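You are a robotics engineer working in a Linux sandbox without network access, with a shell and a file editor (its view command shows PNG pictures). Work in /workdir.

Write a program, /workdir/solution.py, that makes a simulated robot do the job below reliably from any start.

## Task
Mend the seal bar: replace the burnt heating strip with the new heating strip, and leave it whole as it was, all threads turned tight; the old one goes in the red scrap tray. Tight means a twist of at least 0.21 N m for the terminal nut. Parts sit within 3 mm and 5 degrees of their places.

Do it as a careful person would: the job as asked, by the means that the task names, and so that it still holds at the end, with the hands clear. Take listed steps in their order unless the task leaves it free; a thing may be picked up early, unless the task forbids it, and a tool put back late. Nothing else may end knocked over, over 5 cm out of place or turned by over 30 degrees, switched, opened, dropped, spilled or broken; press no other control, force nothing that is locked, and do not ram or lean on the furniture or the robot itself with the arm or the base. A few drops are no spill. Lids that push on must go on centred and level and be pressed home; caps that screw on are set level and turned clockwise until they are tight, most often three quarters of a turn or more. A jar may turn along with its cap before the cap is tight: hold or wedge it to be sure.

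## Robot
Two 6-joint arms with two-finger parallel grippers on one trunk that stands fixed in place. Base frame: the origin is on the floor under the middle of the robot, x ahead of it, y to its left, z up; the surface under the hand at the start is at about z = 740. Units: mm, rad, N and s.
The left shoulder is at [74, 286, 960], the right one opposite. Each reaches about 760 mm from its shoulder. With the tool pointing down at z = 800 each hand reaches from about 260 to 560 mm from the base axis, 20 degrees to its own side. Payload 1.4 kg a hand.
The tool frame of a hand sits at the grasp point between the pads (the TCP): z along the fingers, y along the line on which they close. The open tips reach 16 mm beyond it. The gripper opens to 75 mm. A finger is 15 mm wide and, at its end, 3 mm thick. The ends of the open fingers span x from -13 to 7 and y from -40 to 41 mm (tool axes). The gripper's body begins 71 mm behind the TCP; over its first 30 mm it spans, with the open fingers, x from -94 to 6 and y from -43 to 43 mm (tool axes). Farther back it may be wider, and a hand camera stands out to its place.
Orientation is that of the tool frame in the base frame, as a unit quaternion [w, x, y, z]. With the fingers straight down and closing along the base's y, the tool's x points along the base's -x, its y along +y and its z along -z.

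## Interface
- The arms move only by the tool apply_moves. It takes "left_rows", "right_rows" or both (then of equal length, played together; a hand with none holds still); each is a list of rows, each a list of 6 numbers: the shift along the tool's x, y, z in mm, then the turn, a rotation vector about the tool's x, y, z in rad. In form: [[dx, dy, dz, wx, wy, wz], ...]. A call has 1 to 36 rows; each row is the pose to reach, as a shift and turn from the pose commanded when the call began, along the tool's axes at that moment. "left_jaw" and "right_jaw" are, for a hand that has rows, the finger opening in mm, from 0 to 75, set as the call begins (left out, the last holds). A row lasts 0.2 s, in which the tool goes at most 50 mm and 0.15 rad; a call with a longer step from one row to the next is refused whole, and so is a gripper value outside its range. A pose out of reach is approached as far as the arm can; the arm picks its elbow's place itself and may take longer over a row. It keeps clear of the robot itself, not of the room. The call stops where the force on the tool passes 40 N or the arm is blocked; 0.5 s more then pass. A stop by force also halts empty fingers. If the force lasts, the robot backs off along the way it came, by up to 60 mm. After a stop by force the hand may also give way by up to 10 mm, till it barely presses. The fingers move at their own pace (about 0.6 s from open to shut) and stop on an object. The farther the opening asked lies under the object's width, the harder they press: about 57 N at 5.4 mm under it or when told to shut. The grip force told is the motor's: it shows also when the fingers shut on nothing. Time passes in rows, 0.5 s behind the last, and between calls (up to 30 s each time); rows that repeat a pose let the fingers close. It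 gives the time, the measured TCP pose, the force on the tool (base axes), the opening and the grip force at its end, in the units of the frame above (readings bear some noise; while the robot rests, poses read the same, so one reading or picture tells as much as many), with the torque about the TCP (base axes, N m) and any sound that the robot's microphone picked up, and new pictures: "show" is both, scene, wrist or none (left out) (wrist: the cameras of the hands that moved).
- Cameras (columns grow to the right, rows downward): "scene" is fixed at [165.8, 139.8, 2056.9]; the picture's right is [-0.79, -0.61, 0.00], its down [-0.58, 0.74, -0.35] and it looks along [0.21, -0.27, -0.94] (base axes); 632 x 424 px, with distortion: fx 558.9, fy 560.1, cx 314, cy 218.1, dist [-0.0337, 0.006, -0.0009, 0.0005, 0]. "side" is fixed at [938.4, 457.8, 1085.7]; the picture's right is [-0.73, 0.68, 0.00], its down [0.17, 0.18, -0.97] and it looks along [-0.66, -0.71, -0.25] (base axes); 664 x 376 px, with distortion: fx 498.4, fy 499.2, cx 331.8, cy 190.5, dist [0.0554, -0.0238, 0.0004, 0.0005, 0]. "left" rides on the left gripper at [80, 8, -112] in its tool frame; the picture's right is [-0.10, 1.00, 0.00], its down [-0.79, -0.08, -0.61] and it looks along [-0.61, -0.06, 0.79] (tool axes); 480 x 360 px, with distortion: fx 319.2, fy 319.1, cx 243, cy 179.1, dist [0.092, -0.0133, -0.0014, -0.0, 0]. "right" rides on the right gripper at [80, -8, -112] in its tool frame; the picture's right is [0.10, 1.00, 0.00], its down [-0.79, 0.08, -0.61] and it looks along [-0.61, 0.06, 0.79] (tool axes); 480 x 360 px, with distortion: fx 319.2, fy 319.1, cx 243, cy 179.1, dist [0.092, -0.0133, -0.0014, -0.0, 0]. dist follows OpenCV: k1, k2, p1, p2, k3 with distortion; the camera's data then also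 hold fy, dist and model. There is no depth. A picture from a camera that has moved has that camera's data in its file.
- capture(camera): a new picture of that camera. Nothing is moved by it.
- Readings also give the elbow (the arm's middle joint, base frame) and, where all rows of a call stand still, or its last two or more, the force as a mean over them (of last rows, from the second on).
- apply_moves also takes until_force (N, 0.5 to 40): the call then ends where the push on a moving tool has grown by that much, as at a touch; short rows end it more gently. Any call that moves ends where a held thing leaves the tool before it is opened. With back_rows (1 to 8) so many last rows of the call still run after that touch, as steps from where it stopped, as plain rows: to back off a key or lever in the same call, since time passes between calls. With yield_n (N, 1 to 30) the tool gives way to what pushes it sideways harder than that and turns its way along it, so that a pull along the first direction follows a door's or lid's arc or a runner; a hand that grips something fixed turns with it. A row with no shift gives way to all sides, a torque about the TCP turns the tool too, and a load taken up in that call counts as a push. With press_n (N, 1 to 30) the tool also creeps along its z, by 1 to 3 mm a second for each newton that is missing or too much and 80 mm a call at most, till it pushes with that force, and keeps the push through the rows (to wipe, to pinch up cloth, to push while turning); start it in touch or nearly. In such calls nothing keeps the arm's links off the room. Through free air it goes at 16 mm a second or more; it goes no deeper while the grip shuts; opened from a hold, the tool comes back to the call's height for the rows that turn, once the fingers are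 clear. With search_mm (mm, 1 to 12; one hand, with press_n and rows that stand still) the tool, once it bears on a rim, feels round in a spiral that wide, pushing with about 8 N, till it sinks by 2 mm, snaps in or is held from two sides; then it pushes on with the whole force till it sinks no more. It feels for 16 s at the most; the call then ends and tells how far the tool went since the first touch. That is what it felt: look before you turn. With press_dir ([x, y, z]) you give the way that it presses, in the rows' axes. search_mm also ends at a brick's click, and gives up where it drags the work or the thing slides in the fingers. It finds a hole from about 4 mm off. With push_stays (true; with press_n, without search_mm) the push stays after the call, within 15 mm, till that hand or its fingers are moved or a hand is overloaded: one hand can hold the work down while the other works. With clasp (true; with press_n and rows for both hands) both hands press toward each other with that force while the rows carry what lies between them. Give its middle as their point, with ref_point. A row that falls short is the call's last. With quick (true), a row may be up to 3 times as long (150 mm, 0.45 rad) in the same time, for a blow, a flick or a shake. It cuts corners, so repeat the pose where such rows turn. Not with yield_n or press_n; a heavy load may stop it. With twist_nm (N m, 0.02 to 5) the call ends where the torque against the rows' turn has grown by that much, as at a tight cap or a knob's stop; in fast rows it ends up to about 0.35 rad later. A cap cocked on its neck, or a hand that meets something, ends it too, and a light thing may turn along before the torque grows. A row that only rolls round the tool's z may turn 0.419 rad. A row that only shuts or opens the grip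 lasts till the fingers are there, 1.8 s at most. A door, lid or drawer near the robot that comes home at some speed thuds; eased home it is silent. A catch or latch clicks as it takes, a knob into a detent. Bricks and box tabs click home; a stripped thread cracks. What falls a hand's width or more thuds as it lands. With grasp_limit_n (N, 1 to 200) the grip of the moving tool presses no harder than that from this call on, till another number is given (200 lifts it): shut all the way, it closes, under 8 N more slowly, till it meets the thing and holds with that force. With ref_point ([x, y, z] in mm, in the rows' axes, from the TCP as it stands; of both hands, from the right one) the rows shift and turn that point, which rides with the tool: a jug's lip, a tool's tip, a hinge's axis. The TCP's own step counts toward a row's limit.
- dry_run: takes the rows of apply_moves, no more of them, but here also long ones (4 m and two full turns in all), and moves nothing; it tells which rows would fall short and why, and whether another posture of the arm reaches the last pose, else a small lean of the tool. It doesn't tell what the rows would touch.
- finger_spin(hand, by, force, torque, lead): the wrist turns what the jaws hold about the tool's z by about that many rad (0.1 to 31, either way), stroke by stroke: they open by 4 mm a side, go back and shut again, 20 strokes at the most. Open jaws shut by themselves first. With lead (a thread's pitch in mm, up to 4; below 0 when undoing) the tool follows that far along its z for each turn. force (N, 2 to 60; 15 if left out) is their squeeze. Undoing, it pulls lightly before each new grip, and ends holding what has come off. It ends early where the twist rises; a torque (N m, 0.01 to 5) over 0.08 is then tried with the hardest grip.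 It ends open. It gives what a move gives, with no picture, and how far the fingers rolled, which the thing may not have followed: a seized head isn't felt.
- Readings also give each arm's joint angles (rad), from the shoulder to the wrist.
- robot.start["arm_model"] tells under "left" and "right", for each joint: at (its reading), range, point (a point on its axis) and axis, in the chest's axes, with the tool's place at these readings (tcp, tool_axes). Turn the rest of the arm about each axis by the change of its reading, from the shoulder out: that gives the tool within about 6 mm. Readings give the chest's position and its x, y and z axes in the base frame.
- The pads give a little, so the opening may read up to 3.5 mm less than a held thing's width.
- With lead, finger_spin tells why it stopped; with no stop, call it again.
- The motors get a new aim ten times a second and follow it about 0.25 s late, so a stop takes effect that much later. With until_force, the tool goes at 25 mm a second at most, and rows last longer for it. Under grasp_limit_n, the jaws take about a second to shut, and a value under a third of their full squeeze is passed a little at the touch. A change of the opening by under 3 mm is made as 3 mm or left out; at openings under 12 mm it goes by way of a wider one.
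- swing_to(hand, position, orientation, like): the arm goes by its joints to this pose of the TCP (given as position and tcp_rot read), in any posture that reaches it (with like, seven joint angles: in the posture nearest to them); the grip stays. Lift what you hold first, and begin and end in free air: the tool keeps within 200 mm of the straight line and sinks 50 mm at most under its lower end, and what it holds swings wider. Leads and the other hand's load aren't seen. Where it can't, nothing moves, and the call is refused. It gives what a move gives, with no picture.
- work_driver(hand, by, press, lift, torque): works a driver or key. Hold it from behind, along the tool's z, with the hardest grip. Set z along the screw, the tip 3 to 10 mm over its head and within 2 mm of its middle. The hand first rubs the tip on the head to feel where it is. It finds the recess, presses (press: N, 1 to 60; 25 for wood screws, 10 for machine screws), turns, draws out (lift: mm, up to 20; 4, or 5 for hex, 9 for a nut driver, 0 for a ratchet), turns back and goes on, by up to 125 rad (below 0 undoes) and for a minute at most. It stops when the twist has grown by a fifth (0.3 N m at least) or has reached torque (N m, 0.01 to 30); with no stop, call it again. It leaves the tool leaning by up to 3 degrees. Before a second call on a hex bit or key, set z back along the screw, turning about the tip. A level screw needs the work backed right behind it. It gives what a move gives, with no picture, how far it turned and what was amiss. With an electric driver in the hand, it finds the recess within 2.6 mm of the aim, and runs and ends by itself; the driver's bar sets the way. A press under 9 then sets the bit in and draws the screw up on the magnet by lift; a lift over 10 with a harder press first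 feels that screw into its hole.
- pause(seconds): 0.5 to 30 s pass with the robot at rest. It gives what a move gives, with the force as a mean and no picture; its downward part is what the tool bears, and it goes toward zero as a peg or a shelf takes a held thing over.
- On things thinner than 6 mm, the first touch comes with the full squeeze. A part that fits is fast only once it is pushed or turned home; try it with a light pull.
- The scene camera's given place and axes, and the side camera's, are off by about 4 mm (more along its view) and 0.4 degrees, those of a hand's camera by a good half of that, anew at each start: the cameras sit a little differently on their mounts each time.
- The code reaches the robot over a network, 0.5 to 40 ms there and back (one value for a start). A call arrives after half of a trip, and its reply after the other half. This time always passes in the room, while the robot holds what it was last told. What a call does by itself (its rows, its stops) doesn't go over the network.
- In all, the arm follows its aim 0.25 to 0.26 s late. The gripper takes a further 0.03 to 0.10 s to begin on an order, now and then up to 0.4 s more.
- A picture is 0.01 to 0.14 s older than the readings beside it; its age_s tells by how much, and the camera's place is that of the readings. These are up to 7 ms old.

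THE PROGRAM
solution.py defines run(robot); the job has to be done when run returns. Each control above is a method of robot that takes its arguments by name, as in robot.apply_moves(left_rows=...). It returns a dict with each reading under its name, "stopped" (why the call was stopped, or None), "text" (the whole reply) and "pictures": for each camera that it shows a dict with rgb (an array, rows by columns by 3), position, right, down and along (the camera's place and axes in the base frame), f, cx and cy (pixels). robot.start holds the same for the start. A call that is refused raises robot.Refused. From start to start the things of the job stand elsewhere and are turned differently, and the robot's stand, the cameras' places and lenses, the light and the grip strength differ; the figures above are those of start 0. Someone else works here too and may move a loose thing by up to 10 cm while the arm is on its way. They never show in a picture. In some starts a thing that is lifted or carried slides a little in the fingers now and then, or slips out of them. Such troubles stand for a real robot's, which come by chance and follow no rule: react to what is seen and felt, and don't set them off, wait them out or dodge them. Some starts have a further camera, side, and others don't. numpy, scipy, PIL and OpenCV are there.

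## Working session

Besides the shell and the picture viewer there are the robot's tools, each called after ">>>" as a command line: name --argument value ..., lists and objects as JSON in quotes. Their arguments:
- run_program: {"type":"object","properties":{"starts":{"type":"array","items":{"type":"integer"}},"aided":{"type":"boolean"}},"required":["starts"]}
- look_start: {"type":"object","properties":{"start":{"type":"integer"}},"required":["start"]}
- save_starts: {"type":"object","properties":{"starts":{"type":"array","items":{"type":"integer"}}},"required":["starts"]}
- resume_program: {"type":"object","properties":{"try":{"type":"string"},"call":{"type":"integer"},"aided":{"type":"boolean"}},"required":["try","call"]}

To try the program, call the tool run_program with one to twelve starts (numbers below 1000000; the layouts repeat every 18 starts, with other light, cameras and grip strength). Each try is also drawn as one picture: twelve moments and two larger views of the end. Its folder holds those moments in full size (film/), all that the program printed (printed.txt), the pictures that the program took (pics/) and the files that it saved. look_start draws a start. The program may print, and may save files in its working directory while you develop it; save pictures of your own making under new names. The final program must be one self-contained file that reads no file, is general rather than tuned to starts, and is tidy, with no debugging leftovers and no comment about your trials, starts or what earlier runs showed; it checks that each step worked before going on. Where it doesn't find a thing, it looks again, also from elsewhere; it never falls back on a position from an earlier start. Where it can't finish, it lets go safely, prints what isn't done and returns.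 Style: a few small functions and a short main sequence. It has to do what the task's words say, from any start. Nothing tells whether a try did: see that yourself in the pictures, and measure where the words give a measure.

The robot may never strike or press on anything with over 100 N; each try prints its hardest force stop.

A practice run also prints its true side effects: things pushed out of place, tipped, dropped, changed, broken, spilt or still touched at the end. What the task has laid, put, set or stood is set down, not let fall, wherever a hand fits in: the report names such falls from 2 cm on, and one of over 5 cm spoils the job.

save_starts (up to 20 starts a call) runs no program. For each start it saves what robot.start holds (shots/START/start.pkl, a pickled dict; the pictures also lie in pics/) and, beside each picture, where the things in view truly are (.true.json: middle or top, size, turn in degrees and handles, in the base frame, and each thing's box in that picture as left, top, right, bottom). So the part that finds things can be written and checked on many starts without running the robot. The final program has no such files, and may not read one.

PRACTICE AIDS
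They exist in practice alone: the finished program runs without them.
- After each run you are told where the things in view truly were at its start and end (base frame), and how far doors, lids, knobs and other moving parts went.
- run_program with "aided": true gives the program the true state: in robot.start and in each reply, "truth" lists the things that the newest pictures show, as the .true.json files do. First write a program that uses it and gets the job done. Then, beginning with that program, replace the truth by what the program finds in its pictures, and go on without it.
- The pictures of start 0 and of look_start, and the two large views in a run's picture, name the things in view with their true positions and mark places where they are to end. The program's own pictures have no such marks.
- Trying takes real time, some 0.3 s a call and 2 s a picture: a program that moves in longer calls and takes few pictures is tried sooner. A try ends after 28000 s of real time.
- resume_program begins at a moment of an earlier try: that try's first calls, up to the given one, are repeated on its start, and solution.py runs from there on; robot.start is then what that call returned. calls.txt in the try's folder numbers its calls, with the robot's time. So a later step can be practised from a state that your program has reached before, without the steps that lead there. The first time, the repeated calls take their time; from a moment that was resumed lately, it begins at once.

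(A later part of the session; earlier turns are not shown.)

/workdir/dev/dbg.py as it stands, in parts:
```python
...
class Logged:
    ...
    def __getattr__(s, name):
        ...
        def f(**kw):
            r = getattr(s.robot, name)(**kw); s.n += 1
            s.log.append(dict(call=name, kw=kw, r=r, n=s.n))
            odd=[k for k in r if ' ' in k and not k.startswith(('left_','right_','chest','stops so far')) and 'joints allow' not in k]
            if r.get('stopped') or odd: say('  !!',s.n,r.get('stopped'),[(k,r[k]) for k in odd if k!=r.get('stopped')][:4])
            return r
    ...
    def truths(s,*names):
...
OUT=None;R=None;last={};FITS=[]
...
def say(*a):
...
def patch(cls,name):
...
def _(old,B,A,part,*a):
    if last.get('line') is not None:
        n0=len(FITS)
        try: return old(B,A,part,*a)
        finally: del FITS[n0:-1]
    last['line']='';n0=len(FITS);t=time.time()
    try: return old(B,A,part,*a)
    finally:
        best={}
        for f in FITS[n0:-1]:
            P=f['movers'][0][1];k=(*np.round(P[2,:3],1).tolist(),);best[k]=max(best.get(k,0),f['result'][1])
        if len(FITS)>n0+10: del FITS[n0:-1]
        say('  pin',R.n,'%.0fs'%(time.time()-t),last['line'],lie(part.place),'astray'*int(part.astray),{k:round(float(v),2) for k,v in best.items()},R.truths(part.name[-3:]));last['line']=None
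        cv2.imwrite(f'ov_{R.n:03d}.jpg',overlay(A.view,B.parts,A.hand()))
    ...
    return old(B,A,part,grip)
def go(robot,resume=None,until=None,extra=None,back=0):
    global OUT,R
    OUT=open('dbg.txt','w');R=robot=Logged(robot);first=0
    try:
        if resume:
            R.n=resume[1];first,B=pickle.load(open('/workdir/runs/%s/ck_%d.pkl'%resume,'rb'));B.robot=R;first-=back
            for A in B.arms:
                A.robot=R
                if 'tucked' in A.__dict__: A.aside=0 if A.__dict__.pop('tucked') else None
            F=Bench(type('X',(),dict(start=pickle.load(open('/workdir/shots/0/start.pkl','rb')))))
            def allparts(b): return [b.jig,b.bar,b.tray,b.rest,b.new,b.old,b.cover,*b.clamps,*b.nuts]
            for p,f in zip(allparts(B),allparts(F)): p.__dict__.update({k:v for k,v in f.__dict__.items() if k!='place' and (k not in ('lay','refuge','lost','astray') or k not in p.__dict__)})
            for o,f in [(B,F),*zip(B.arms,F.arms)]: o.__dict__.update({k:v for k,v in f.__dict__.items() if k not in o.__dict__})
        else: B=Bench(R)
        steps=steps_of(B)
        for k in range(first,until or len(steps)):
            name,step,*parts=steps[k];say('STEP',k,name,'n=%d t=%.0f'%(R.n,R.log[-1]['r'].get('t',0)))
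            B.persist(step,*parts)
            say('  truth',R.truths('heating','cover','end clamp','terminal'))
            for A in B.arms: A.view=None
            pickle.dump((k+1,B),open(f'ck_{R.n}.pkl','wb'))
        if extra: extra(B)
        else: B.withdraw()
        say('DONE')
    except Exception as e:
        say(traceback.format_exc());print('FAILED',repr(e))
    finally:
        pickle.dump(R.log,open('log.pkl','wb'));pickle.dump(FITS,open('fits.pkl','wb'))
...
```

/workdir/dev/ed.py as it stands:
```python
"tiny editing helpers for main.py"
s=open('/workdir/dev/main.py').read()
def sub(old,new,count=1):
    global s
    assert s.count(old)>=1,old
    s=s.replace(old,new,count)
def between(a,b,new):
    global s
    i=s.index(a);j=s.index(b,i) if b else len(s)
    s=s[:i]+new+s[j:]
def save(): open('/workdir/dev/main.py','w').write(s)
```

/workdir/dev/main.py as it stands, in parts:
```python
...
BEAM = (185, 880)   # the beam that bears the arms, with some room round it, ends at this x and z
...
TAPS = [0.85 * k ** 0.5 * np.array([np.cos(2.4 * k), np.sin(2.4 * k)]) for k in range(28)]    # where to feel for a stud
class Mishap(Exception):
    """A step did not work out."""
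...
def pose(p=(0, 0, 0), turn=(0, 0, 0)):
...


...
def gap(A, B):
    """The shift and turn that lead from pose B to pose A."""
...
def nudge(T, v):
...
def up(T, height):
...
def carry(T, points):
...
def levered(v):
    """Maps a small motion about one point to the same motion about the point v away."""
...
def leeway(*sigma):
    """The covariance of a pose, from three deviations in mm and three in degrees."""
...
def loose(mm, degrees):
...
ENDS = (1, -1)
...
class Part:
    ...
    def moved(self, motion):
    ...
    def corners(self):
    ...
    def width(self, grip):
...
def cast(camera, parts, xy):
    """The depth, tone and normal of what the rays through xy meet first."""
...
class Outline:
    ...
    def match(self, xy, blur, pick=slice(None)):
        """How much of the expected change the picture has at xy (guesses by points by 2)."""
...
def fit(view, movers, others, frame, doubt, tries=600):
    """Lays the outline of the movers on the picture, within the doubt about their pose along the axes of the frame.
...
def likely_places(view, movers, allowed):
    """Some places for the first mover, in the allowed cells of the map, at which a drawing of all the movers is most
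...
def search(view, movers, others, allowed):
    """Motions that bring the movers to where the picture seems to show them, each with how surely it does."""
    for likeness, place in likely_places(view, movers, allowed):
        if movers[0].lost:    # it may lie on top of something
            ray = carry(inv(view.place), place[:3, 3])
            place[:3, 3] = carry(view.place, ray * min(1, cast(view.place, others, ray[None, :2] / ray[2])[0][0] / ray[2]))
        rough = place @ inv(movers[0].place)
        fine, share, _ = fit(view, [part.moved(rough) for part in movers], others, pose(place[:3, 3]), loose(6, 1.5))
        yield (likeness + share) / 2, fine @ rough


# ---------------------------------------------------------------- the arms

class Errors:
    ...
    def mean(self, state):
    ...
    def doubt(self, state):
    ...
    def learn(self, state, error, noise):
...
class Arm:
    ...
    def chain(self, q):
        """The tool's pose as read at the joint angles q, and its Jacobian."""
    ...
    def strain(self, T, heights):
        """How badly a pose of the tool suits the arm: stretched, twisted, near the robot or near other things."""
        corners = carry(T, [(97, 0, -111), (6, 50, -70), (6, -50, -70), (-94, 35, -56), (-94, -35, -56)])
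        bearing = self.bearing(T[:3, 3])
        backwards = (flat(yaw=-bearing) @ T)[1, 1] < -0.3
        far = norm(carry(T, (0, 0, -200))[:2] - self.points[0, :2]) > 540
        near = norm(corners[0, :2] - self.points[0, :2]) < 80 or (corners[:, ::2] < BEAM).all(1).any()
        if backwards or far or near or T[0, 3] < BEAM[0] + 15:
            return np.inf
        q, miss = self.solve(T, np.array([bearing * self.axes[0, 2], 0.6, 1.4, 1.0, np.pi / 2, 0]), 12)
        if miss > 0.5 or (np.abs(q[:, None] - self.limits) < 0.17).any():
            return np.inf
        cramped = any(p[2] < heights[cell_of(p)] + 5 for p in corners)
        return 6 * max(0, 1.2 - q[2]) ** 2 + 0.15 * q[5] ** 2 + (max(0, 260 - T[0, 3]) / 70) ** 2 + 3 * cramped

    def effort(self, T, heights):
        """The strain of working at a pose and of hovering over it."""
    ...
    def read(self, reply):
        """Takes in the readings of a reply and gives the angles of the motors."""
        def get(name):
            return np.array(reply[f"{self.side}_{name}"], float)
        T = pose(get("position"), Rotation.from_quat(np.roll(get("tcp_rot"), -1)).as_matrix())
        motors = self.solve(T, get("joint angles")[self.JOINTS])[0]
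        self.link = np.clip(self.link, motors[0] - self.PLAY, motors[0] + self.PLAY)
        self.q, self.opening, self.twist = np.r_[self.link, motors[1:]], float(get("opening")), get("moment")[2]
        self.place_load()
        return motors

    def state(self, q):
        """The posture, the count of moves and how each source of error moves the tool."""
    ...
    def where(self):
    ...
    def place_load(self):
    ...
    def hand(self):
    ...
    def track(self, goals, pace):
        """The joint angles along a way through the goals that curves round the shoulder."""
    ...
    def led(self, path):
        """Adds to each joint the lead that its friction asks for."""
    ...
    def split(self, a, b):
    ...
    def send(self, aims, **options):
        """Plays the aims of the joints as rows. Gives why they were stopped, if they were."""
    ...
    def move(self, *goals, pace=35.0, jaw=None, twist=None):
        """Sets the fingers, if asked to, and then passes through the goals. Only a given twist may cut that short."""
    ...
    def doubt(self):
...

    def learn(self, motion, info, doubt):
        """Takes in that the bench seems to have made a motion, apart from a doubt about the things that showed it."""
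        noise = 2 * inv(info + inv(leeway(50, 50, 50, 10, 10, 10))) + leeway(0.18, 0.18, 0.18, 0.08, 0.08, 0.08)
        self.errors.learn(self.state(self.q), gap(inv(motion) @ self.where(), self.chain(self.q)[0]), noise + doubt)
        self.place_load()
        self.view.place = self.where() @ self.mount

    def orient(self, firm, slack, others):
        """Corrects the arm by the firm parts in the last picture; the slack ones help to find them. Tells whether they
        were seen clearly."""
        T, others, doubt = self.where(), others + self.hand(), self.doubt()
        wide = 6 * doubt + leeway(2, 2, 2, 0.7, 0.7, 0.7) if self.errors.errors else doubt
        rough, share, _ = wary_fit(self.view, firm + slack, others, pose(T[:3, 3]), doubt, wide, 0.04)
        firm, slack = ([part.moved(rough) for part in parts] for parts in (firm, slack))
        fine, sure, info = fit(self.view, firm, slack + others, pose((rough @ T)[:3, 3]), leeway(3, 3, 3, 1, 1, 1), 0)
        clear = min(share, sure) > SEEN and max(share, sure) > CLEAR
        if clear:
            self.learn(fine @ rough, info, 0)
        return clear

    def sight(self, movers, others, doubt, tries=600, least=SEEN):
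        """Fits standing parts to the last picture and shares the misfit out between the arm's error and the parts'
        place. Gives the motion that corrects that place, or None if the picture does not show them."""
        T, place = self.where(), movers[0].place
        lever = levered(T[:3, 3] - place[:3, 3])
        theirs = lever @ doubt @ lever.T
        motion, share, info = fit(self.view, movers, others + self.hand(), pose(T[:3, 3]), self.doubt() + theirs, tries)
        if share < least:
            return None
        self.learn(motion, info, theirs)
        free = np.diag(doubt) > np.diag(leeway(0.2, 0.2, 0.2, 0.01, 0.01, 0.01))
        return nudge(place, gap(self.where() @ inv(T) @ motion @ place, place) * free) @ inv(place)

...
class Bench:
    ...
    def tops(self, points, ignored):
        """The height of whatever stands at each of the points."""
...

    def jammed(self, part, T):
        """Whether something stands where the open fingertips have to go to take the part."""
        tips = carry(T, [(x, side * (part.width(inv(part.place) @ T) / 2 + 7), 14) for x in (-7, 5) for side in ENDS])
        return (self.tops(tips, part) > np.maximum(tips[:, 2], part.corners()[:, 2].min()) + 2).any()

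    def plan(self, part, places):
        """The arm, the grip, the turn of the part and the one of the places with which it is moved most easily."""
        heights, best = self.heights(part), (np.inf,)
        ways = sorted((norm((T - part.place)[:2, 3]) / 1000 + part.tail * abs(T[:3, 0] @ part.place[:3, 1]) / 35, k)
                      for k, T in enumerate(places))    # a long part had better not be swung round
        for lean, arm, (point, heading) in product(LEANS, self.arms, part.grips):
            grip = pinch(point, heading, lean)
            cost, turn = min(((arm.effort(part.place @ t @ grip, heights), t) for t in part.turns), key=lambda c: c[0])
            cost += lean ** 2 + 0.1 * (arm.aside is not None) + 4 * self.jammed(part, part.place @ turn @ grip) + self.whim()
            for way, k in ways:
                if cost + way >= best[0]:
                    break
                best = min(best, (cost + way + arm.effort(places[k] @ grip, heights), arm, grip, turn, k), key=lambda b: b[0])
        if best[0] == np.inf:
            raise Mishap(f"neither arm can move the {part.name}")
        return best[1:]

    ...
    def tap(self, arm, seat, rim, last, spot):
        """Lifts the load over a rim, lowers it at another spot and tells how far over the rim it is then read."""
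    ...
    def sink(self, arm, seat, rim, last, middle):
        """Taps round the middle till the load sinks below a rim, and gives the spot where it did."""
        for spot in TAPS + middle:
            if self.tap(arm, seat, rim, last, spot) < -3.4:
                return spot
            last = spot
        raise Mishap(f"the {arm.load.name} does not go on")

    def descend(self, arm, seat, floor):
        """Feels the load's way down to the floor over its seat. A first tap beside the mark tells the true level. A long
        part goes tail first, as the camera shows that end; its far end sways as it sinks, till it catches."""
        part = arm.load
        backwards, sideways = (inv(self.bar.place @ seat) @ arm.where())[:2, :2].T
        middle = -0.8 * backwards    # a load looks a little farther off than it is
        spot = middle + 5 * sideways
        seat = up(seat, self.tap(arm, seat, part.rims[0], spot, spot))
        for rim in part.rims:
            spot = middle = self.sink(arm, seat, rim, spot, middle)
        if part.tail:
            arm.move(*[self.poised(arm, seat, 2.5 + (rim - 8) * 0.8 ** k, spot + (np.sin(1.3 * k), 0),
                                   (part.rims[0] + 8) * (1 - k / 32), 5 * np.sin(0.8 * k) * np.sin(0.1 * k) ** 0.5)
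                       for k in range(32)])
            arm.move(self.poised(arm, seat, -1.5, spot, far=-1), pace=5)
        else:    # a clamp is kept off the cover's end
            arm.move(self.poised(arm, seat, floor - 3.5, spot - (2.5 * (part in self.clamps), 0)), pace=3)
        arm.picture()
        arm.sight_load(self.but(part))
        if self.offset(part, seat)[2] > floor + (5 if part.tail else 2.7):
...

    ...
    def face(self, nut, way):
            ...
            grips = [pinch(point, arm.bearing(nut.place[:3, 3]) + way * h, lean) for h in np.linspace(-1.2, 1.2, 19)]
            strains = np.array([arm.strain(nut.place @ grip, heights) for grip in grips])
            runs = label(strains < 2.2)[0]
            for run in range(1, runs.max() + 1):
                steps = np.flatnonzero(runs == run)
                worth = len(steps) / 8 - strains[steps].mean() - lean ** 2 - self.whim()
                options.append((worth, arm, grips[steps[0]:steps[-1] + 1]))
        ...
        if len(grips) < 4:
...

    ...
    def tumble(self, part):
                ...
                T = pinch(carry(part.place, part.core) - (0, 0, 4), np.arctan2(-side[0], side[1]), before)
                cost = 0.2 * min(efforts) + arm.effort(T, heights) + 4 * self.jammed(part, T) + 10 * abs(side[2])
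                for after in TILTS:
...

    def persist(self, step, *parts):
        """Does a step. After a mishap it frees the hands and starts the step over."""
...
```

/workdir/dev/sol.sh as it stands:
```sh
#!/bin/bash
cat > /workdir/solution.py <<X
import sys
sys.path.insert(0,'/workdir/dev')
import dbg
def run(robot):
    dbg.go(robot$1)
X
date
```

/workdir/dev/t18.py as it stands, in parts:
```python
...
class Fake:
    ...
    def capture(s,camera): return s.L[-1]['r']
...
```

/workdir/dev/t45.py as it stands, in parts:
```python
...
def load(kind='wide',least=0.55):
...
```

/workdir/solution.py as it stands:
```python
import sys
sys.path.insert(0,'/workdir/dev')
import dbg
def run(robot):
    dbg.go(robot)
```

```bash
cd /workdir/dev && cp main.py main_037.py && cat > e4.py <<'E'
from ed import *
# A
between('''    def learn(self, motion, info, doubt):''','''        self.place_load()
        self.view.place''','''    def learn(self, seen, info, doubt):
        """Takes in the pose at which the tool was seen, given a doubt about the things that showed it."""
        noise = 2 * inv(info + inv(leeway(50, 50, 50, 10, 10, 10))) + leeway(0.18, 0.18, 0.18, 0.08, 0.08, 0.08)
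        self.errors.learn(self.state(self.q), gap(seen, self.chain(self.q)[0]), noise + doubt)
''')
sub("self.learn(fine @ rough, info, 0)","self.learn(inv(fine @ rough) @ T, info, 0)")
between('''        lever = levered(T[:3, 3] - place[:3, 3])
        theirs''','''        free = np.diag(doubt)''','''        there, back = levered(place[:3, 3] - T[:3, 3]), levered(T[:3, 3] - place[:3, 3])
        both = doubt + there @ self.doubt() @ there.T
        motion, share, info = fit(self.view, movers, others + self.hand(), pose(place[:3, 3]), both, tries)
        if share < least:
            return None
        self.learn(nudge(T, -back @ gap(motion @ place, place)), there.T @ info @ there, back @ doubt @ back.T)
''')
# B
between('''    def jammed(self, part, T):''','''    def plan(self''','''    def crowding(self, part, T):
        """How much stands where the open fingers have to go to take the part."""
        half = part.width(inv(part.place) @ T) / 2
        points = carry(T, [(x, side * (half + y), z) for z in range(14, -70, -7) for side in ENDS
                           for x in (6, 0.9 * z - 21) for y in (2, 15 - z / 4)])
        room = np.maximum(points[:, 2] - 3, part.corners()[:, 2].min() + 2) - self.tops(points, part)
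        return np.sqrt(-room[room < 0].sum())

''')
sub("4 * self.jammed(part, part.place @ turn @ grip)","self.crowding(part, part.place @ turn @ grip)")
sub("4 * self.jammed(part, T)","self.crowding(part, T)")
# C
between('''    for likeness, place in likely_places(view, movers, allowed):
        if movers[0].lost''','''# ---------------------------------------------------------------- the arms''','''    for likeness, place in likely_places(view, movers, allowed):
        ray = carry(inv(view.place), place[:3, 3])
        nearer = cast(view.place, others, ray[None, :2] / ray[2])[0][0] / ray[2]
        for scale in [1] + [nearer] * int(movers[0].lost and nearer < 1):    # a lost part may lie on top of something
            place[:3, 3] = carry(view.place, ray * scale)
            rough = place @ inv(movers[0].place)
            fine, share, _ = fit(view, [part.moved(rough) for part in movers], others, pose(place[:3, 3]), loose(6, 1.5))
            yield (likeness + share) / 2, fine @ rough


''')
# beam
sub('''        return 6 * max(0, 1.2 - q[2]) ** 2 + 0.15 * q[5] ** 2 + (max(0, 260 - T[0, 3]) / 70) ** 2 + 3 * cramped
''','''        close = max(0, 1 - room / 30) ** 2 * 2 + (max(0, 260 - T[0, 3]) / 70) ** 2
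        return 6 * max(0, 1.2 - q[2]) ** 2 + 0.15 * q[5] ** 2 + close + 3 * cramped
''')
sub('''        near = norm(corners[0, :2] - self.points[0, :2]) < 80 or (corners[:, ::2] < BEAM).all(1).any()
        if backwards or far or near or T[0, 3] < BEAM[0] + 15:''','''        room = min(norm(corners[0, :2] - self.points[0, :2]) - 80, (corners[:, ::2] - BEAM).max(1).min())
        if backwards or far or room < 0 or T[0, 3] < BEAM[0] + 15:''')
sub('''            strains = np.array([arm.strain(nut.place @ grip, heights) for grip in grips])
            runs = label(strains < 2.2)[0]''','''            efforts = np.array([arm.effort(nut.place @ grip, heights) for grip in grips])
            runs = label(efforts < 3)[0]''')
sub("worth = len(steps) / 8 - strains[steps].mean()","worth = len(steps) / 7 - efforts[steps].mean()")
# sink
sub('''        """Taps round the middle till the load sinks below a rim, and gives the spot where it did."""
        for spot in TAPS + middle:
            if self.tap(arm, seat, rim, last, spot) < -3.4:
                return spot
            last = spot
''','''        """Taps round the middle till the load sinks below a rim, and gives the spot where it did. Where the rim is felt
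        to be higher than thought, the seat is raised to match."""
        for spot in TAPS + middle:
            level, last = self.tap(arm, seat, rim, last, spot), spot
            if level < -3.4:
                return spot
            seat[2, 3] += max(level, 0)
''')
sub("spot = middle + 5 * sideways","spot = middle + 6.5 * sideways")
save()
E
python3 e4.py && python3 - <<'E'
p='/workdir/dev/dbg.py';s=open(p).read()
s=s.replace("def go(robot,resume=None,until=None,extra=None,back=0):\n    global OUT,R\n","def go(robot,resume=None,until=None,extra=None,back=0,drops=(),carried=0.25):\n    global OUT,R,DICE\n    DICE=np.random.default_rng(int(robot.start['pictures']['scene']['rgb'].sum())+len(drops))\n")
s=s.replace("            B.persist(step,*parts)\n","            last['drop']=k in drops and ('carry' if DICE.random()<carried else 'rise')\n            B.persist(step,*parts)\n")
s+='''
def drop(A):
    last['drop']=None;P=A.load.place
    for jaw in (A.opening+6,0): A.read(R.apply_moves(**{A.side+'_rows':[[0]*6],A.side+'_jaw':float(jaw)}))
    R.pause(seconds=2);R.capture(camera='scene')
    say('  DROP',A.load.name,'at',P[:3,3],'->',R.truths(A.load.name[:3] if A.load.tail>150 else A.load.name[-4:]));raise Mishap('dropped')
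@patch(Arm,'rise')
def _(old,A,**k):
    if A.load and last.get('drop')=='rise':
        A.move(up(A.where(),DICE.uniform(28,50)),pace=7);drop(A)
    return old(A,**k)
@patch(Arm,'goto')
def _(old,A,*g,**k):
    if A.load and last.get('drop')=='carry':
        path=A.track(g,20);A.send(A.led(path[:int(DICE.uniform(0,1)*len(path))+1]));drop(A)
    return old(A,*g,**k)
'''
s=s.replace("R.truths(part.name[-3:])","R.truths(part.name[:3] if part.tail>150 else part.name[-4:])")
s=s.replace("if r.get('stopped') or odd: say('  !!',s.n,r.get('stopped'),[(k,r[k]) for k in odd if k!=r.get('stopped')][:4])","if r.get('stopped') or odd: say('  !!',s.n,(r.get('stopped') or '').split(';')[0],[(k,r[k]) for k in odd if not k.startswith('stopped')][:4])")
open(p,'w').write(s)
E
python3 -c "import dbg" && ./sol.sh ",drops=(5,6,7,8,9,10,11,12,13),until=14"
```

```text
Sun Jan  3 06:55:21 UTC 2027
```

>>> run_program --starts '[0,1,2,3,5,6,10,12]' --aided true

```text
start 0: the program ran to its end; ended at 1152 s after 460 calls; force stops 0; side effects: none; picture: runs/038_start0/film.png
truly, at the start (base frame, mm): new heating strip middle [526.0, -239.0, 756.0], turned -132.0 degrees; non-stick cover middle [439.0, -206.0, 775.0], turned -135.0 degrees; end clamp middle [546.0, -99.0, 787.0], turned -135.0 degrees; end clamp middle [333.0, -312.0, 787.0], turned 45.0 degrees; terminal nut middle [551.0, -94.0, 802.0], turned -135.0 degrees; terminal nut middle [327.0, -318.0, 802.0], turned -135.0 degrees; burnt heating strip middle [439.0, -206.0, 778.0], turned -135.0 degrees; scrap top [377.0, -72.0, 744.0], turned -139.0 degrees; red scrap tray middle [377.0, -72.0, 752.0], turned -139.0 degrees; seal bar middle [439.0, -206.0, 775.0], turned -135.0 degrees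; strip rest middle [544.0, -256.0, 747.0], turned -132.0 degrees; leaflet middle [582.0, -495.0, 873.0], turned -142.0 degrees; figure six type block middle [81.0, -503.0, 761.0], turned -135.0 degrees; figure eight type block middle [128.0, -549.0, 761.0], turned -135.0 degrees; figure seven type block middle [175.0, -596.0, 761.0], turned -135.0 degrees
truly, at the end (base frame, mm): new heating strip middle [530.0, -243.0, 756.0], turned -131.0 degrees; non-stick cover middle [563.0, -272.0, 762.0], turned -132.0 degrees; end clamp middle [300.0, -418.0, 747.0], turned 134.0 degrees; end clamp middle [401.0, -454.0, 747.0], turned -22.0 degrees; terminal nut middle [605.0, -301.0, 748.0], turned 143.0 degrees; terminal nut middle [365.0, -393.0, 748.0], turned 174.0 degrees; burnt heating strip middle [370.0, -77.0, 746.0], turned -134.0 degrees; scrap top [377.0, -72.0, 744.0], turned -138.0 degrees; figure six type block middle [81.0, -503.0, 761.0], turned -135.0 degrees; slash type block middle [46.0, -538.0, 761.0], turned -135.0 degrees; figure eight type block middle [128.0, -549.0, 761.0], turned -135.0 degrees; slash type block middle [-1.0, -491.0, 761.0], turned -135.0 degrees; figure two type block middle [93.0, -585.0, 761.0], turned -135.0 degrees; type tray middle [87.0, -544.0, 746.0], turned -135.0 degrees; figure seven type block middle [175.0, -596.0, 761.0], turned -135.0 degrees; figure four type block middle [139.0, -631.0, 761.0], turned -135.0 degrees
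dropped
dropped
dropped
the fingers missed the cover
the fingers missed the cover
dropped
the burnt strip is not seen at its place
the fingers missed the burnt strip
the burnt strip is not seen at its place
the burnt strip is not seen at its place
the burnt strip is not seen at its place
FAILED Mishap('giving up after 6 attempts')

start 1: the program ran to its end; ended at 1248 s after 403 calls; force stops 0; side effects: none; picture: runs/038_start1/film.png
truly, at the start (base frame, mm): new heating strip middle [451.0, -179.0, 756.0], turned -130.0 degrees; non-stick cover middle [439.0, -64.0, 775.0], turned -135.0 degrees; end clamp middle [546.0, 42.0, 787.0], turned -135.0 degrees; end clamp middle [333.0, -171.0, 787.0], turned 45.0 degrees; terminal nut middle [551.0, 47.0, 802.0], turned -135.0 degrees; terminal nut middle [327.0, -176.0, 802.0], turned -135.0 degrees; scrap top [342.0, 28.0, 744.0], turned -135.0 degrees; red scrap tray middle [342.0, 28.0, 752.0], turned -135.0 degrees; seal bar middle [439.0, -64.0, 775.0], turned -135.0 degrees; strip rest middle [470.0, -195.0, 747.0], turned -130.0 degrees; figure six type block middle [81.0, -361.0, 761.0], turned -135.0 degrees; figure eight type block middle [128.0, -408.0, 761.0], turned -135.0 degrees; figure seven type block middle [175.0, -455.0, 761.0], turned -135.0 degrees; type tray middle [87.0, -402.0, 746.0], turned -135.0 degrees; leaflet middle [641.0, -307.0, 873.0], turned -131.0 degrees; figure two type block middle [93.0, -443.0, 761.0], turned -135.0 degrees
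truly, at the end (base frame, mm): new heating strip middle [451.0, -180.0, 756.0], turned -130.0 degrees; non-stick cover middle [494.0, -210.0, 762.0], turned -129.0 degrees; end clamp middle [325.0, -512.0, 747.0], turned 135.0 degrees; end clamp middle [250.0, -190.0, 747.0], turned -96.0 degrees; terminal nut middle [567.0, 142.0, 748.0], turned 176.0 degrees; terminal nut middle [295.0, -278.0, 748.0], turned -166.0 degrees; burnt heating strip middle [342.0, 33.0, 757.0], turned -135.0 degrees; scrap top [361.0, 52.0, 744.0], turned -136.0 degrees; red scrap tray middle [361.0, 52.0, 752.0], turned -136.0 degrees; seal bar middle [439.0, -65.0, 775.0], turned -135.0 degrees; strip rest middle [471.0, -196.0, 747.0], turned -130.0 degrees; figure six type block middle [81.0, -361.0, 761.0], turned -135.0 degrees; leaflet middle [642.0, -311.0, 873.0], turned -131.0 degrees
dropped
the end clamp is not seen at its place
the end clamp is not seen at its place
dropped
dropped
dropped
the fingers missed the burnt strip
the fingers missed the burnt strip
the fingers missed the burnt strip
the burnt strip is not seen at its place
the burnt strip is not seen at its place
FAILED Mishap('giving up after 6 attempts')

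start 2: the program ran to its end; ended at 1233 s after 442 calls; force stops 0; side effects: none; picture: runs/038_start2/film.png
truly, at the start (base frame, mm): new heating strip middle [434.0, -194.0, 756.0], turned -136.0 degrees; non-stick cover middle [368.0, -135.0, 775.0], turned -135.0 degrees; end clamp middle [475.0, -29.0, 787.0], turned -135.0 degrees; end clamp middle [262.0, -242.0, 787.0], turned 45.0 degrees; terminal nut middle [480.0, -23.0, 802.0], turned -135.0 degrees; terminal nut middle [257.0, -247.0, 802.0], turned -135.0 degrees; scrap top [300.0, -38.0, 744.0], turned -140.0 degrees; seal bar middle [368.0, -135.0, 775.0], turned -135.0 degrees; red scrap tray middle [300.0, -38.0, 752.0], turned -140.0 degrees; strip rest middle [452.0, -212.0, 747.0], turned -136.0 degrees; leaflet middle [638.0, -306.0, 873.0], turned -145.0 degrees
truly, at the end (base frame, mm): new heating strip middle [368.0, -135.0, 778.0], turned -135.0 degrees; non-stick cover middle [369.0, -136.0, 775.0], turned -135.0 degrees; end clamp middle [321.0, -541.0, 747.0], turned 135.0 degrees; end clamp middle [174.0, -250.0, 753.0], turned 55.0 degrees; terminal nut middle [528.0, 52.0, 748.0], turned 176.0 degrees; terminal nut middle [295.0, -366.0, 748.0], turned 130.0 degrees; burnt heating strip middle [302.0, -37.0, 746.0], turned -140.0 degrees; scrap top [297.0, -36.0, 744.0], turned -139.0 degrees; red scrap tray middle [297.0, -36.0, 752.0], turned -139.0 degrees; seal bar middle [368.0, -135.0, 775.0], turned -135.0 degrees; figure eight type block middle [57.0, -479.0, 761.0], turned -135.0 degrees; figure seven type block middle [104.0, -525.0, 761.0], turned -135.0 degrees; figure two type block middle [22.0, -514.0, 761.0], turned -135.0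 degrees; figure four type block middle [68.0, -561.0, 761.0], turned -135.0 degrees; type tray middle [16.0, -473.0, 746.0], turned -135.0 degrees; strip rest middle [453.0, -213.0, 747.0], turned -138.0 degrees
dropped
dropped
dropped
dropped
dropped
dropped
the end clamp is not seen at its place
neither arm can pick up the end clamp
neither arm can pick up the end clamp
neither arm can pick up the end clamp
neither arm can pick up the end clamp
neither arm can pick up the end clamp
FAILED Mishap('giving up after 6 attempts')

start 3: the program ran to its end; ended at 1571 s after 678 calls; force stops 0; side effects: sb cover is still touched; picture: runs/038_start3/film.png
truly, at the start (base frame, mm): new heating strip middle [423.0, -275.0, 756.0], turned -139.0 degrees; non-stick cover middle [368.0, -206.0, 775.0], turned -135.0 degrees; end clamp middle [475.0, -99.0, 787.0], turned -135.0 degrees; end clamp middle [262.0, -312.0, 787.0], turned 45.0 degrees; terminal nut middle [480.0, -94.0, 802.0], turned -135.0 degrees; terminal nut middle [257.0, -318.0, 802.0], turned -135.0 degrees; scrap top [294.0, -117.0, 744.0], turned -142.0 degrees; seal bar middle [368.0, -206.0, 775.0], turned -135.0 degrees; red scrap tray middle [294.0, -117.0, 752.0], turned -142.0 degrees; strip rest middle [440.0, -294.0, 747.0], turned -139.0 degrees; leaflet middle [584.0, -421.0, 873.0], turned -137.0 degrees; figure six type block middle [10.0, -503.0, 761.0], turned -135.0 degrees; figure eight type block middle [57.0, -549.0, 761.0], turned -135.0 degrees; figure seven type block middle [104.0, -596.0, 761.0], turned -135.0 degrees
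truly, at the end (base frame, mm): new heating strip middle [368.0, -206.0, 778.0], turned -135.0 degrees; non-stick cover middle [366.0, -203.0, 789.0], turned -135.0 degrees; end clamp middle [271.0, -574.0, 747.0], turned 112.0 degrees; end clamp middle [336.0, -618.0, 747.0], turned -89.0 degrees; terminal nut middle [483.0, 17.0, 748.0], turned -160.0 degrees; terminal nut middle [275.0, -461.0, 748.0], turned 132.0 degrees; burnt heating strip middle [296.0, -118.0, 746.0], turned -142.0 degrees; scrap top [294.0, -117.0, 744.0], turned -142.0 degrees; seal bar middle [368.0, -206.0, 775.0], turned -135.0 degrees; red scrap tray middle [294.0, -117.0, 752.0], turned -142.0 degrees; strip rest middle [453.0, -306.0, 747.0], turned -140.0 degrees; leaflet middle [589.0, -456.0, 873.0], turned -131.0 degrees; figure six type block middle [10.0, -503.0, 761.0], turned -135.0 degrees; figure seven type block middle [104.0, -596.0, 761.0], turned -135.0 degrees; type tray middle [16.0, -544.0, 746.0], turned -135.0 degrees; figure four type block middle [68.0, -631.0, 761.0], turned -135.0 degrees
dropped
dropped
stopped in row 15 (right hand): the arm was blocked (forearm on something outside); the commanded pose is now the measured one
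dropped
dropped
dropped
dropped
the cover does not go on
the cover does not go on
the cover does not go on
the cover does not go on
the cover does not go on
FAILED Mishap('giving up after 6 attempts')

start 5: the program ran to its end; ended at 768 s after 182 calls; force stops 0; side effects: none; picture: runs/038_start5/film.png
truly, at the start (base frame, mm): new heating strip middle [436.0, 104.0, 756.0], turned -92.0 degrees; non-stick cover middle [356.0, 115.0, 775.0], turned -90.0 degrees; end clamp middle [356.0, 265.0, 787.0], turned -90.0 degrees; end clamp middle [356.0, -35.0, 787.0], turned 90.0 degrees; terminal nut middle [356.0, 273.0, 802.0], turned -90.0 degrees; terminal nut middle [356.0, -43.0, 802.0], turned -90.0 degrees; scrap top [238.0, -4.0, 744.0], turned -79.0 degrees; red scrap tray middle [238.0, -4.0, 752.0], turned -79.0 degrees; seal bar middle [356.0, 115.0, 775.0], turned -90.0 degrees; strip rest middle [461.0, 104.0, 747.0], turned -92.0 degrees; dash type block middle [247.0, -348.0, 761.0], turned -90.0 degrees; figure six type block middle [313.0, -348.0, 761.0], turned -90.0 degrees; figure eight type block middle [379.0, -348.0, 761.0], turned -90.0 degrees; leaflet middle [659.0, 156.0, 873.0], turned -89.0 degrees; type tray middle [346.0, -373.0, 746.0], turned -90.0 degrees; figure seven type block middle [445.0, -348.0, 761.0], turned -90.0 degrees
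truly, at the end (base frame, mm): new heating strip middle [436.0, 104.0, 756.0], turned -92.0 degrees; non-stick cover middle [354.0, 115.0, 775.0], turned -90.0 degrees; end clamp middle [355.0, 265.0, 787.0], turned -91.0 degrees; end clamp middle [355.0, -37.0, 787.0], turned 89.0 degrees; terminal nut middle [368.0, 350.0, 748.0], turned -143.0 degrees; terminal nut middle [371.0, -129.0, 748.0], turned -150.0 degrees; scrap top [238.0, -4.0, 744.0], turned -79.0 degrees; dash type block middle [247.0, -348.0, 761.0], turned -90.0 degrees; figure six type block middle [313.0, -348.0, 761.0], turned -90.0 degrees; red scrap tray middle [238.0, -4.0, 752.0], turned -79.0 degrees; slash type block middle [247.0, -398.0, 761.0], turned -90.0 degrees; figure eight type block middle [379.0, -348.0, 761.0], turned -90.0 degrees; type tray middle [346.0, -373.0, 746.0], turned -90.0 degrees; slash type block middle [313.0, -398.0, 761.0], turned -90.0 degrees; figure two type block middle [379.0, -398.0, 761.0], turned -90.0 degrees; figure seven type block middle [445.0, -348.0, 761.0], turned -90.0 degrees
dropped
the left arm cannot reach its goal
the left arm cannot reach its goal
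the left arm cannot reach its goal
the left arm cannot reach its goal
the left arm cannot reach its goal
FAILED Mishap('giving up after 6 attempts')

start 6: the program ran to its end; ended at 1399 s after 530 calls; force stops 0; side effects: none; picture: runs/038_start6/film.png
truly, at the start (base frame, mm): new heating strip middle [537.0, -245.0, 756.0], turned -132.0 degrees; non-stick cover middle [510.0, -135.0, 775.0], turned -135.0 degrees; end clamp middle [616.0, -29.0, 787.0], turned -135.0 degrees; end clamp middle [403.0, -242.0, 787.0], turned 45.0 degrees; terminal nut middle [622.0, -23.0, 802.0], turned -135.0 degrees; terminal nut middle [398.0, -247.0, 802.0], turned -135.0 degrees; scrap top [457.0, 7.0, 744.0], turned -137.0 degrees; figure seven type block middle [245.0, -525.0, 761.0], turned -135.0 degrees; figure eight type block middle [199.0, -479.0, 761.0], turned -135.0 degrees; figure four type block middle [210.0, -561.0, 761.0], turned -135.0 degrees; figure two type block middle [163.0, -514.0, 761.0], turned -135.0 degrees; figure six type block middle [152.0, -432.0, 761.0], turned -135.0 degrees; slash type block middle [117.0, -467.0, 761.0], turned -135.0 degrees; type tray middle [158.0, -473.0, 746.0], turned -135.0 degrees; red scrap tray middle [457.0, 7.0, 752.0], turned -137.0 degrees; dash type block middle [105.0, -385.0, 761.0], turned -135.0 degrees
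truly, at the end (base frame, mm): new heating strip middle [509.0, -135.0, 778.0], turned -135.0 degrees; non-stick cover middle [595.0, -264.0, 760.0], turned -118.0 degrees; end clamp middle [411.0, -434.0, 747.0], turned 158.0 degrees; end clamp middle [319.0, -202.0, 747.0], turned -157.0 degrees; terminal nut middle [626.0, -286.0, 748.0], turned 55.0 degrees; terminal nut middle [354.0, -319.0, 748.0], turned -6.0 degrees; burnt heating strip middle [461.0, 9.0, 746.0], turned -136.0 degrees; scrap top [458.0, 8.0, 744.0], turned -137.0 degrees; strip rest middle [556.0, -261.0, 747.0], turned -132.0 degrees; seal bar middle [509.0, -135.0, 775.0], turned -135.0 degrees; leaflet middle [760.0, -387.0, 873.0], turned -135.0 degrees; figure seven type block middle [245.0, -525.0, 761.0], turned -135.0 degrees; figure eight type block middle [199.0, -479.0, 761.0], turned -135.0 degrees; figure six type block middle [152.0, -432.0, 761.0], turned -135.0 degrees; figure four type block middle [210.0, -561.0, 761.0], turned -135.0 degrees; type tray middle [158.0, -473.0, 746.0], turned -135.0 degrees
the nut has not come up
dropped
dropped
dropped
dropped
dropped
the far end of the new strip is not down
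dropped
the cover is not seen at its place
the cover is not seen at its place
the cover is not seen at its place
the cover lies the wrong way up
the cover lies the wrong way up
FAILED Mishap('giving up after 6 attempts')

start 10: the program ran to its end; ended at 1980 s after 372 calls; force stops 0; side effects: none; picture: runs/038_start10/film.png
truly, at the start (base frame, mm): new heating strip middle [484.0, 61.0, 756.0], turned -90.0 degrees; non-stick cover middle [406.0, -35.0, 775.0], turned -90.0 degrees; end clamp middle [406.0, 115.0, 787.0], turned -90.0 degrees; end clamp middle [406.0, -185.0, 787.0], turned 90.0 degrees; terminal nut middle [406.0, 123.0, 802.0], turned -90.0 degrees; terminal nut middle [406.0, -193.0, 802.0], turned -90.0 degrees; scrap top [296.0, -76.0, 744.0], turned -90.0 degrees; red scrap tray middle [296.0, -76.0, 752.0], turned -90.0 degrees; seal bar middle [406.0, -35.0, 775.0], turned -90.0 degrees; strip rest middle [509.0, 61.0, 747.0], turned -90.0 degrees; leaflet middle [721.0, -132.0, 873.0], turned -95.0 degrees; dash type block middle [297.0, -498.0, 761.0], turned -90.0 degrees; figure six type block middle [363.0, -498.0, 761.0], turned -90.0 degrees; figure eight type block middle [429.0, -498.0, 761.0], turned -90.0 degrees
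truly, at the end (base frame, mm): new heating strip middle [484.0, 61.0, 756.0], turned -90.0 degrees; non-stick cover middle [405.0, -35.0, 775.0], turned -90.0 degrees; end clamp middle [354.0, -3.0, 747.0], turned 100.0 degrees; end clamp middle [484.0, -243.0, 747.0], turned 0.0 degrees; terminal nut middle [393.0, 205.0, 748.0], turned -124.0 degrees; terminal nut middle [417.0, -273.0, 748.0], turned -170.0 degrees; burnt heating strip middle [406.0, -35.0, 778.0], turned -90.0 degrees; scrap top [295.0, -76.0, 744.0], turned -90.0 degrees; strip rest middle [509.0, 61.0, 747.0], turned -90.0 degrees; seal bar middle [406.0, -35.0, 775.0], turned -90.0 degrees; red scrap tray middle [295.0, -76.0, 752.0], turned -90.0 degrees; dash type block middle [297.0, -498.0, 761.0], turned -90.0 degrees; slash type block middle [297.0, -548.0, 761.0], turned -90.0 degrees; frame nut middle [266.0, -635.0, 748.0], turned 90.0 degrees; figure six type block middle [363.0, -498.0, 761.0], turned -90.0 degrees; slash type block middle [363.0, -548.0, 761.0], turned -90.0 degrees
dropped
dropped
the end clamp is not seen at its place
the end clamp is not seen at its place
the end clamp is not seen at its place
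the end clamp is not seen at its place
the end clamp is not seen at its place
FAILED Mishap('giving up after 6 attempts')

start 12: the program ran to its end; ended at 799 s after 246 calls; force stops 0; side effects: none; picture: runs/038_start12/film.png
truly, at the start (base frame, mm): new heating strip middle [603.0, 47.0, 756.0], turned -78.0 degrees; non-stick cover middle [506.0, -35.0, 775.0], turned -90.0 degrees; end clamp middle [506.0, 116.0, 787.0], turned -90.0 degrees; end clamp middle [506.0, -185.0, 787.0], turned 90.0 degrees; terminal nut middle [506.0, 123.0, 802.0], turned -90.0 degrees; terminal nut middle [506.0, -193.0, 802.0], turned -90.0 degrees; burnt heating strip middle [506.0, -35.0, 778.0], turned -90.0 degrees; scrap top [370.0, -81.0, 744.0], turned -90.0 degrees; red scrap tray middle [370.0, -81.0, 752.0], turned -90.0 degrees; seal bar middle [506.0, -35.0, 775.0], turned -90.0 degrees; strip rest middle [628.0, 52.0, 747.0], turned -78.0 degrees; dash type block middle [397.0, -498.0, 761.0], turned -90.0 degrees; figure six type block middle [463.0, -498.0, 761.0], turned -90.0 degrees
truly, at the end (base frame, mm): new heating strip middle [607.0, 49.0, 756.0], turned -80.0 degrees; non-stick cover middle [506.0, -37.0, 775.0], turned -90.0 degrees; end clamp middle [521.0, 293.0, 747.0], turned 180.0 degrees; end clamp middle [450.0, -307.0, 747.0], turned 1.0 degrees; terminal nut middle [496.0, 204.0, 748.0], turned -128.0 degrees; terminal nut middle [502.0, -276.0, 748.0], turned -132.0 degrees; burnt heating strip middle [506.0, -36.0, 778.0], turned -90.0 degrees; scrap top [370.0, -81.0, 744.0], turned -90.0 degrees; seal bar middle [506.0, -35.0, 775.0], turned -90.0 degrees; strip rest middle [628.0, 52.0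, 747.0], turned -78.0 degrees; red scrap tray middle [370.0, -81.0, 752.0], turned -90.0 degrees; dash type block middle [397.0, -498.0, 761.0], turned -90.0 degrees; slash type block middle [397.0, -548.0, 761.0], turned -90.0 degrees; frame nut middle [366.0, -635.0, 748.0], turned 90.0 degrees; leaflet middle [841.0, -28.0, 873.0], turned -92.0 degrees
dropped
dropped
dropped
the cover lies the wrong way up
the cover lies the wrong way up
the cover lies the wrong way up
the cover lies the wrong way up
the cover lies the wrong way up
FAILED Mishap('giving up after 6 attempts')
```

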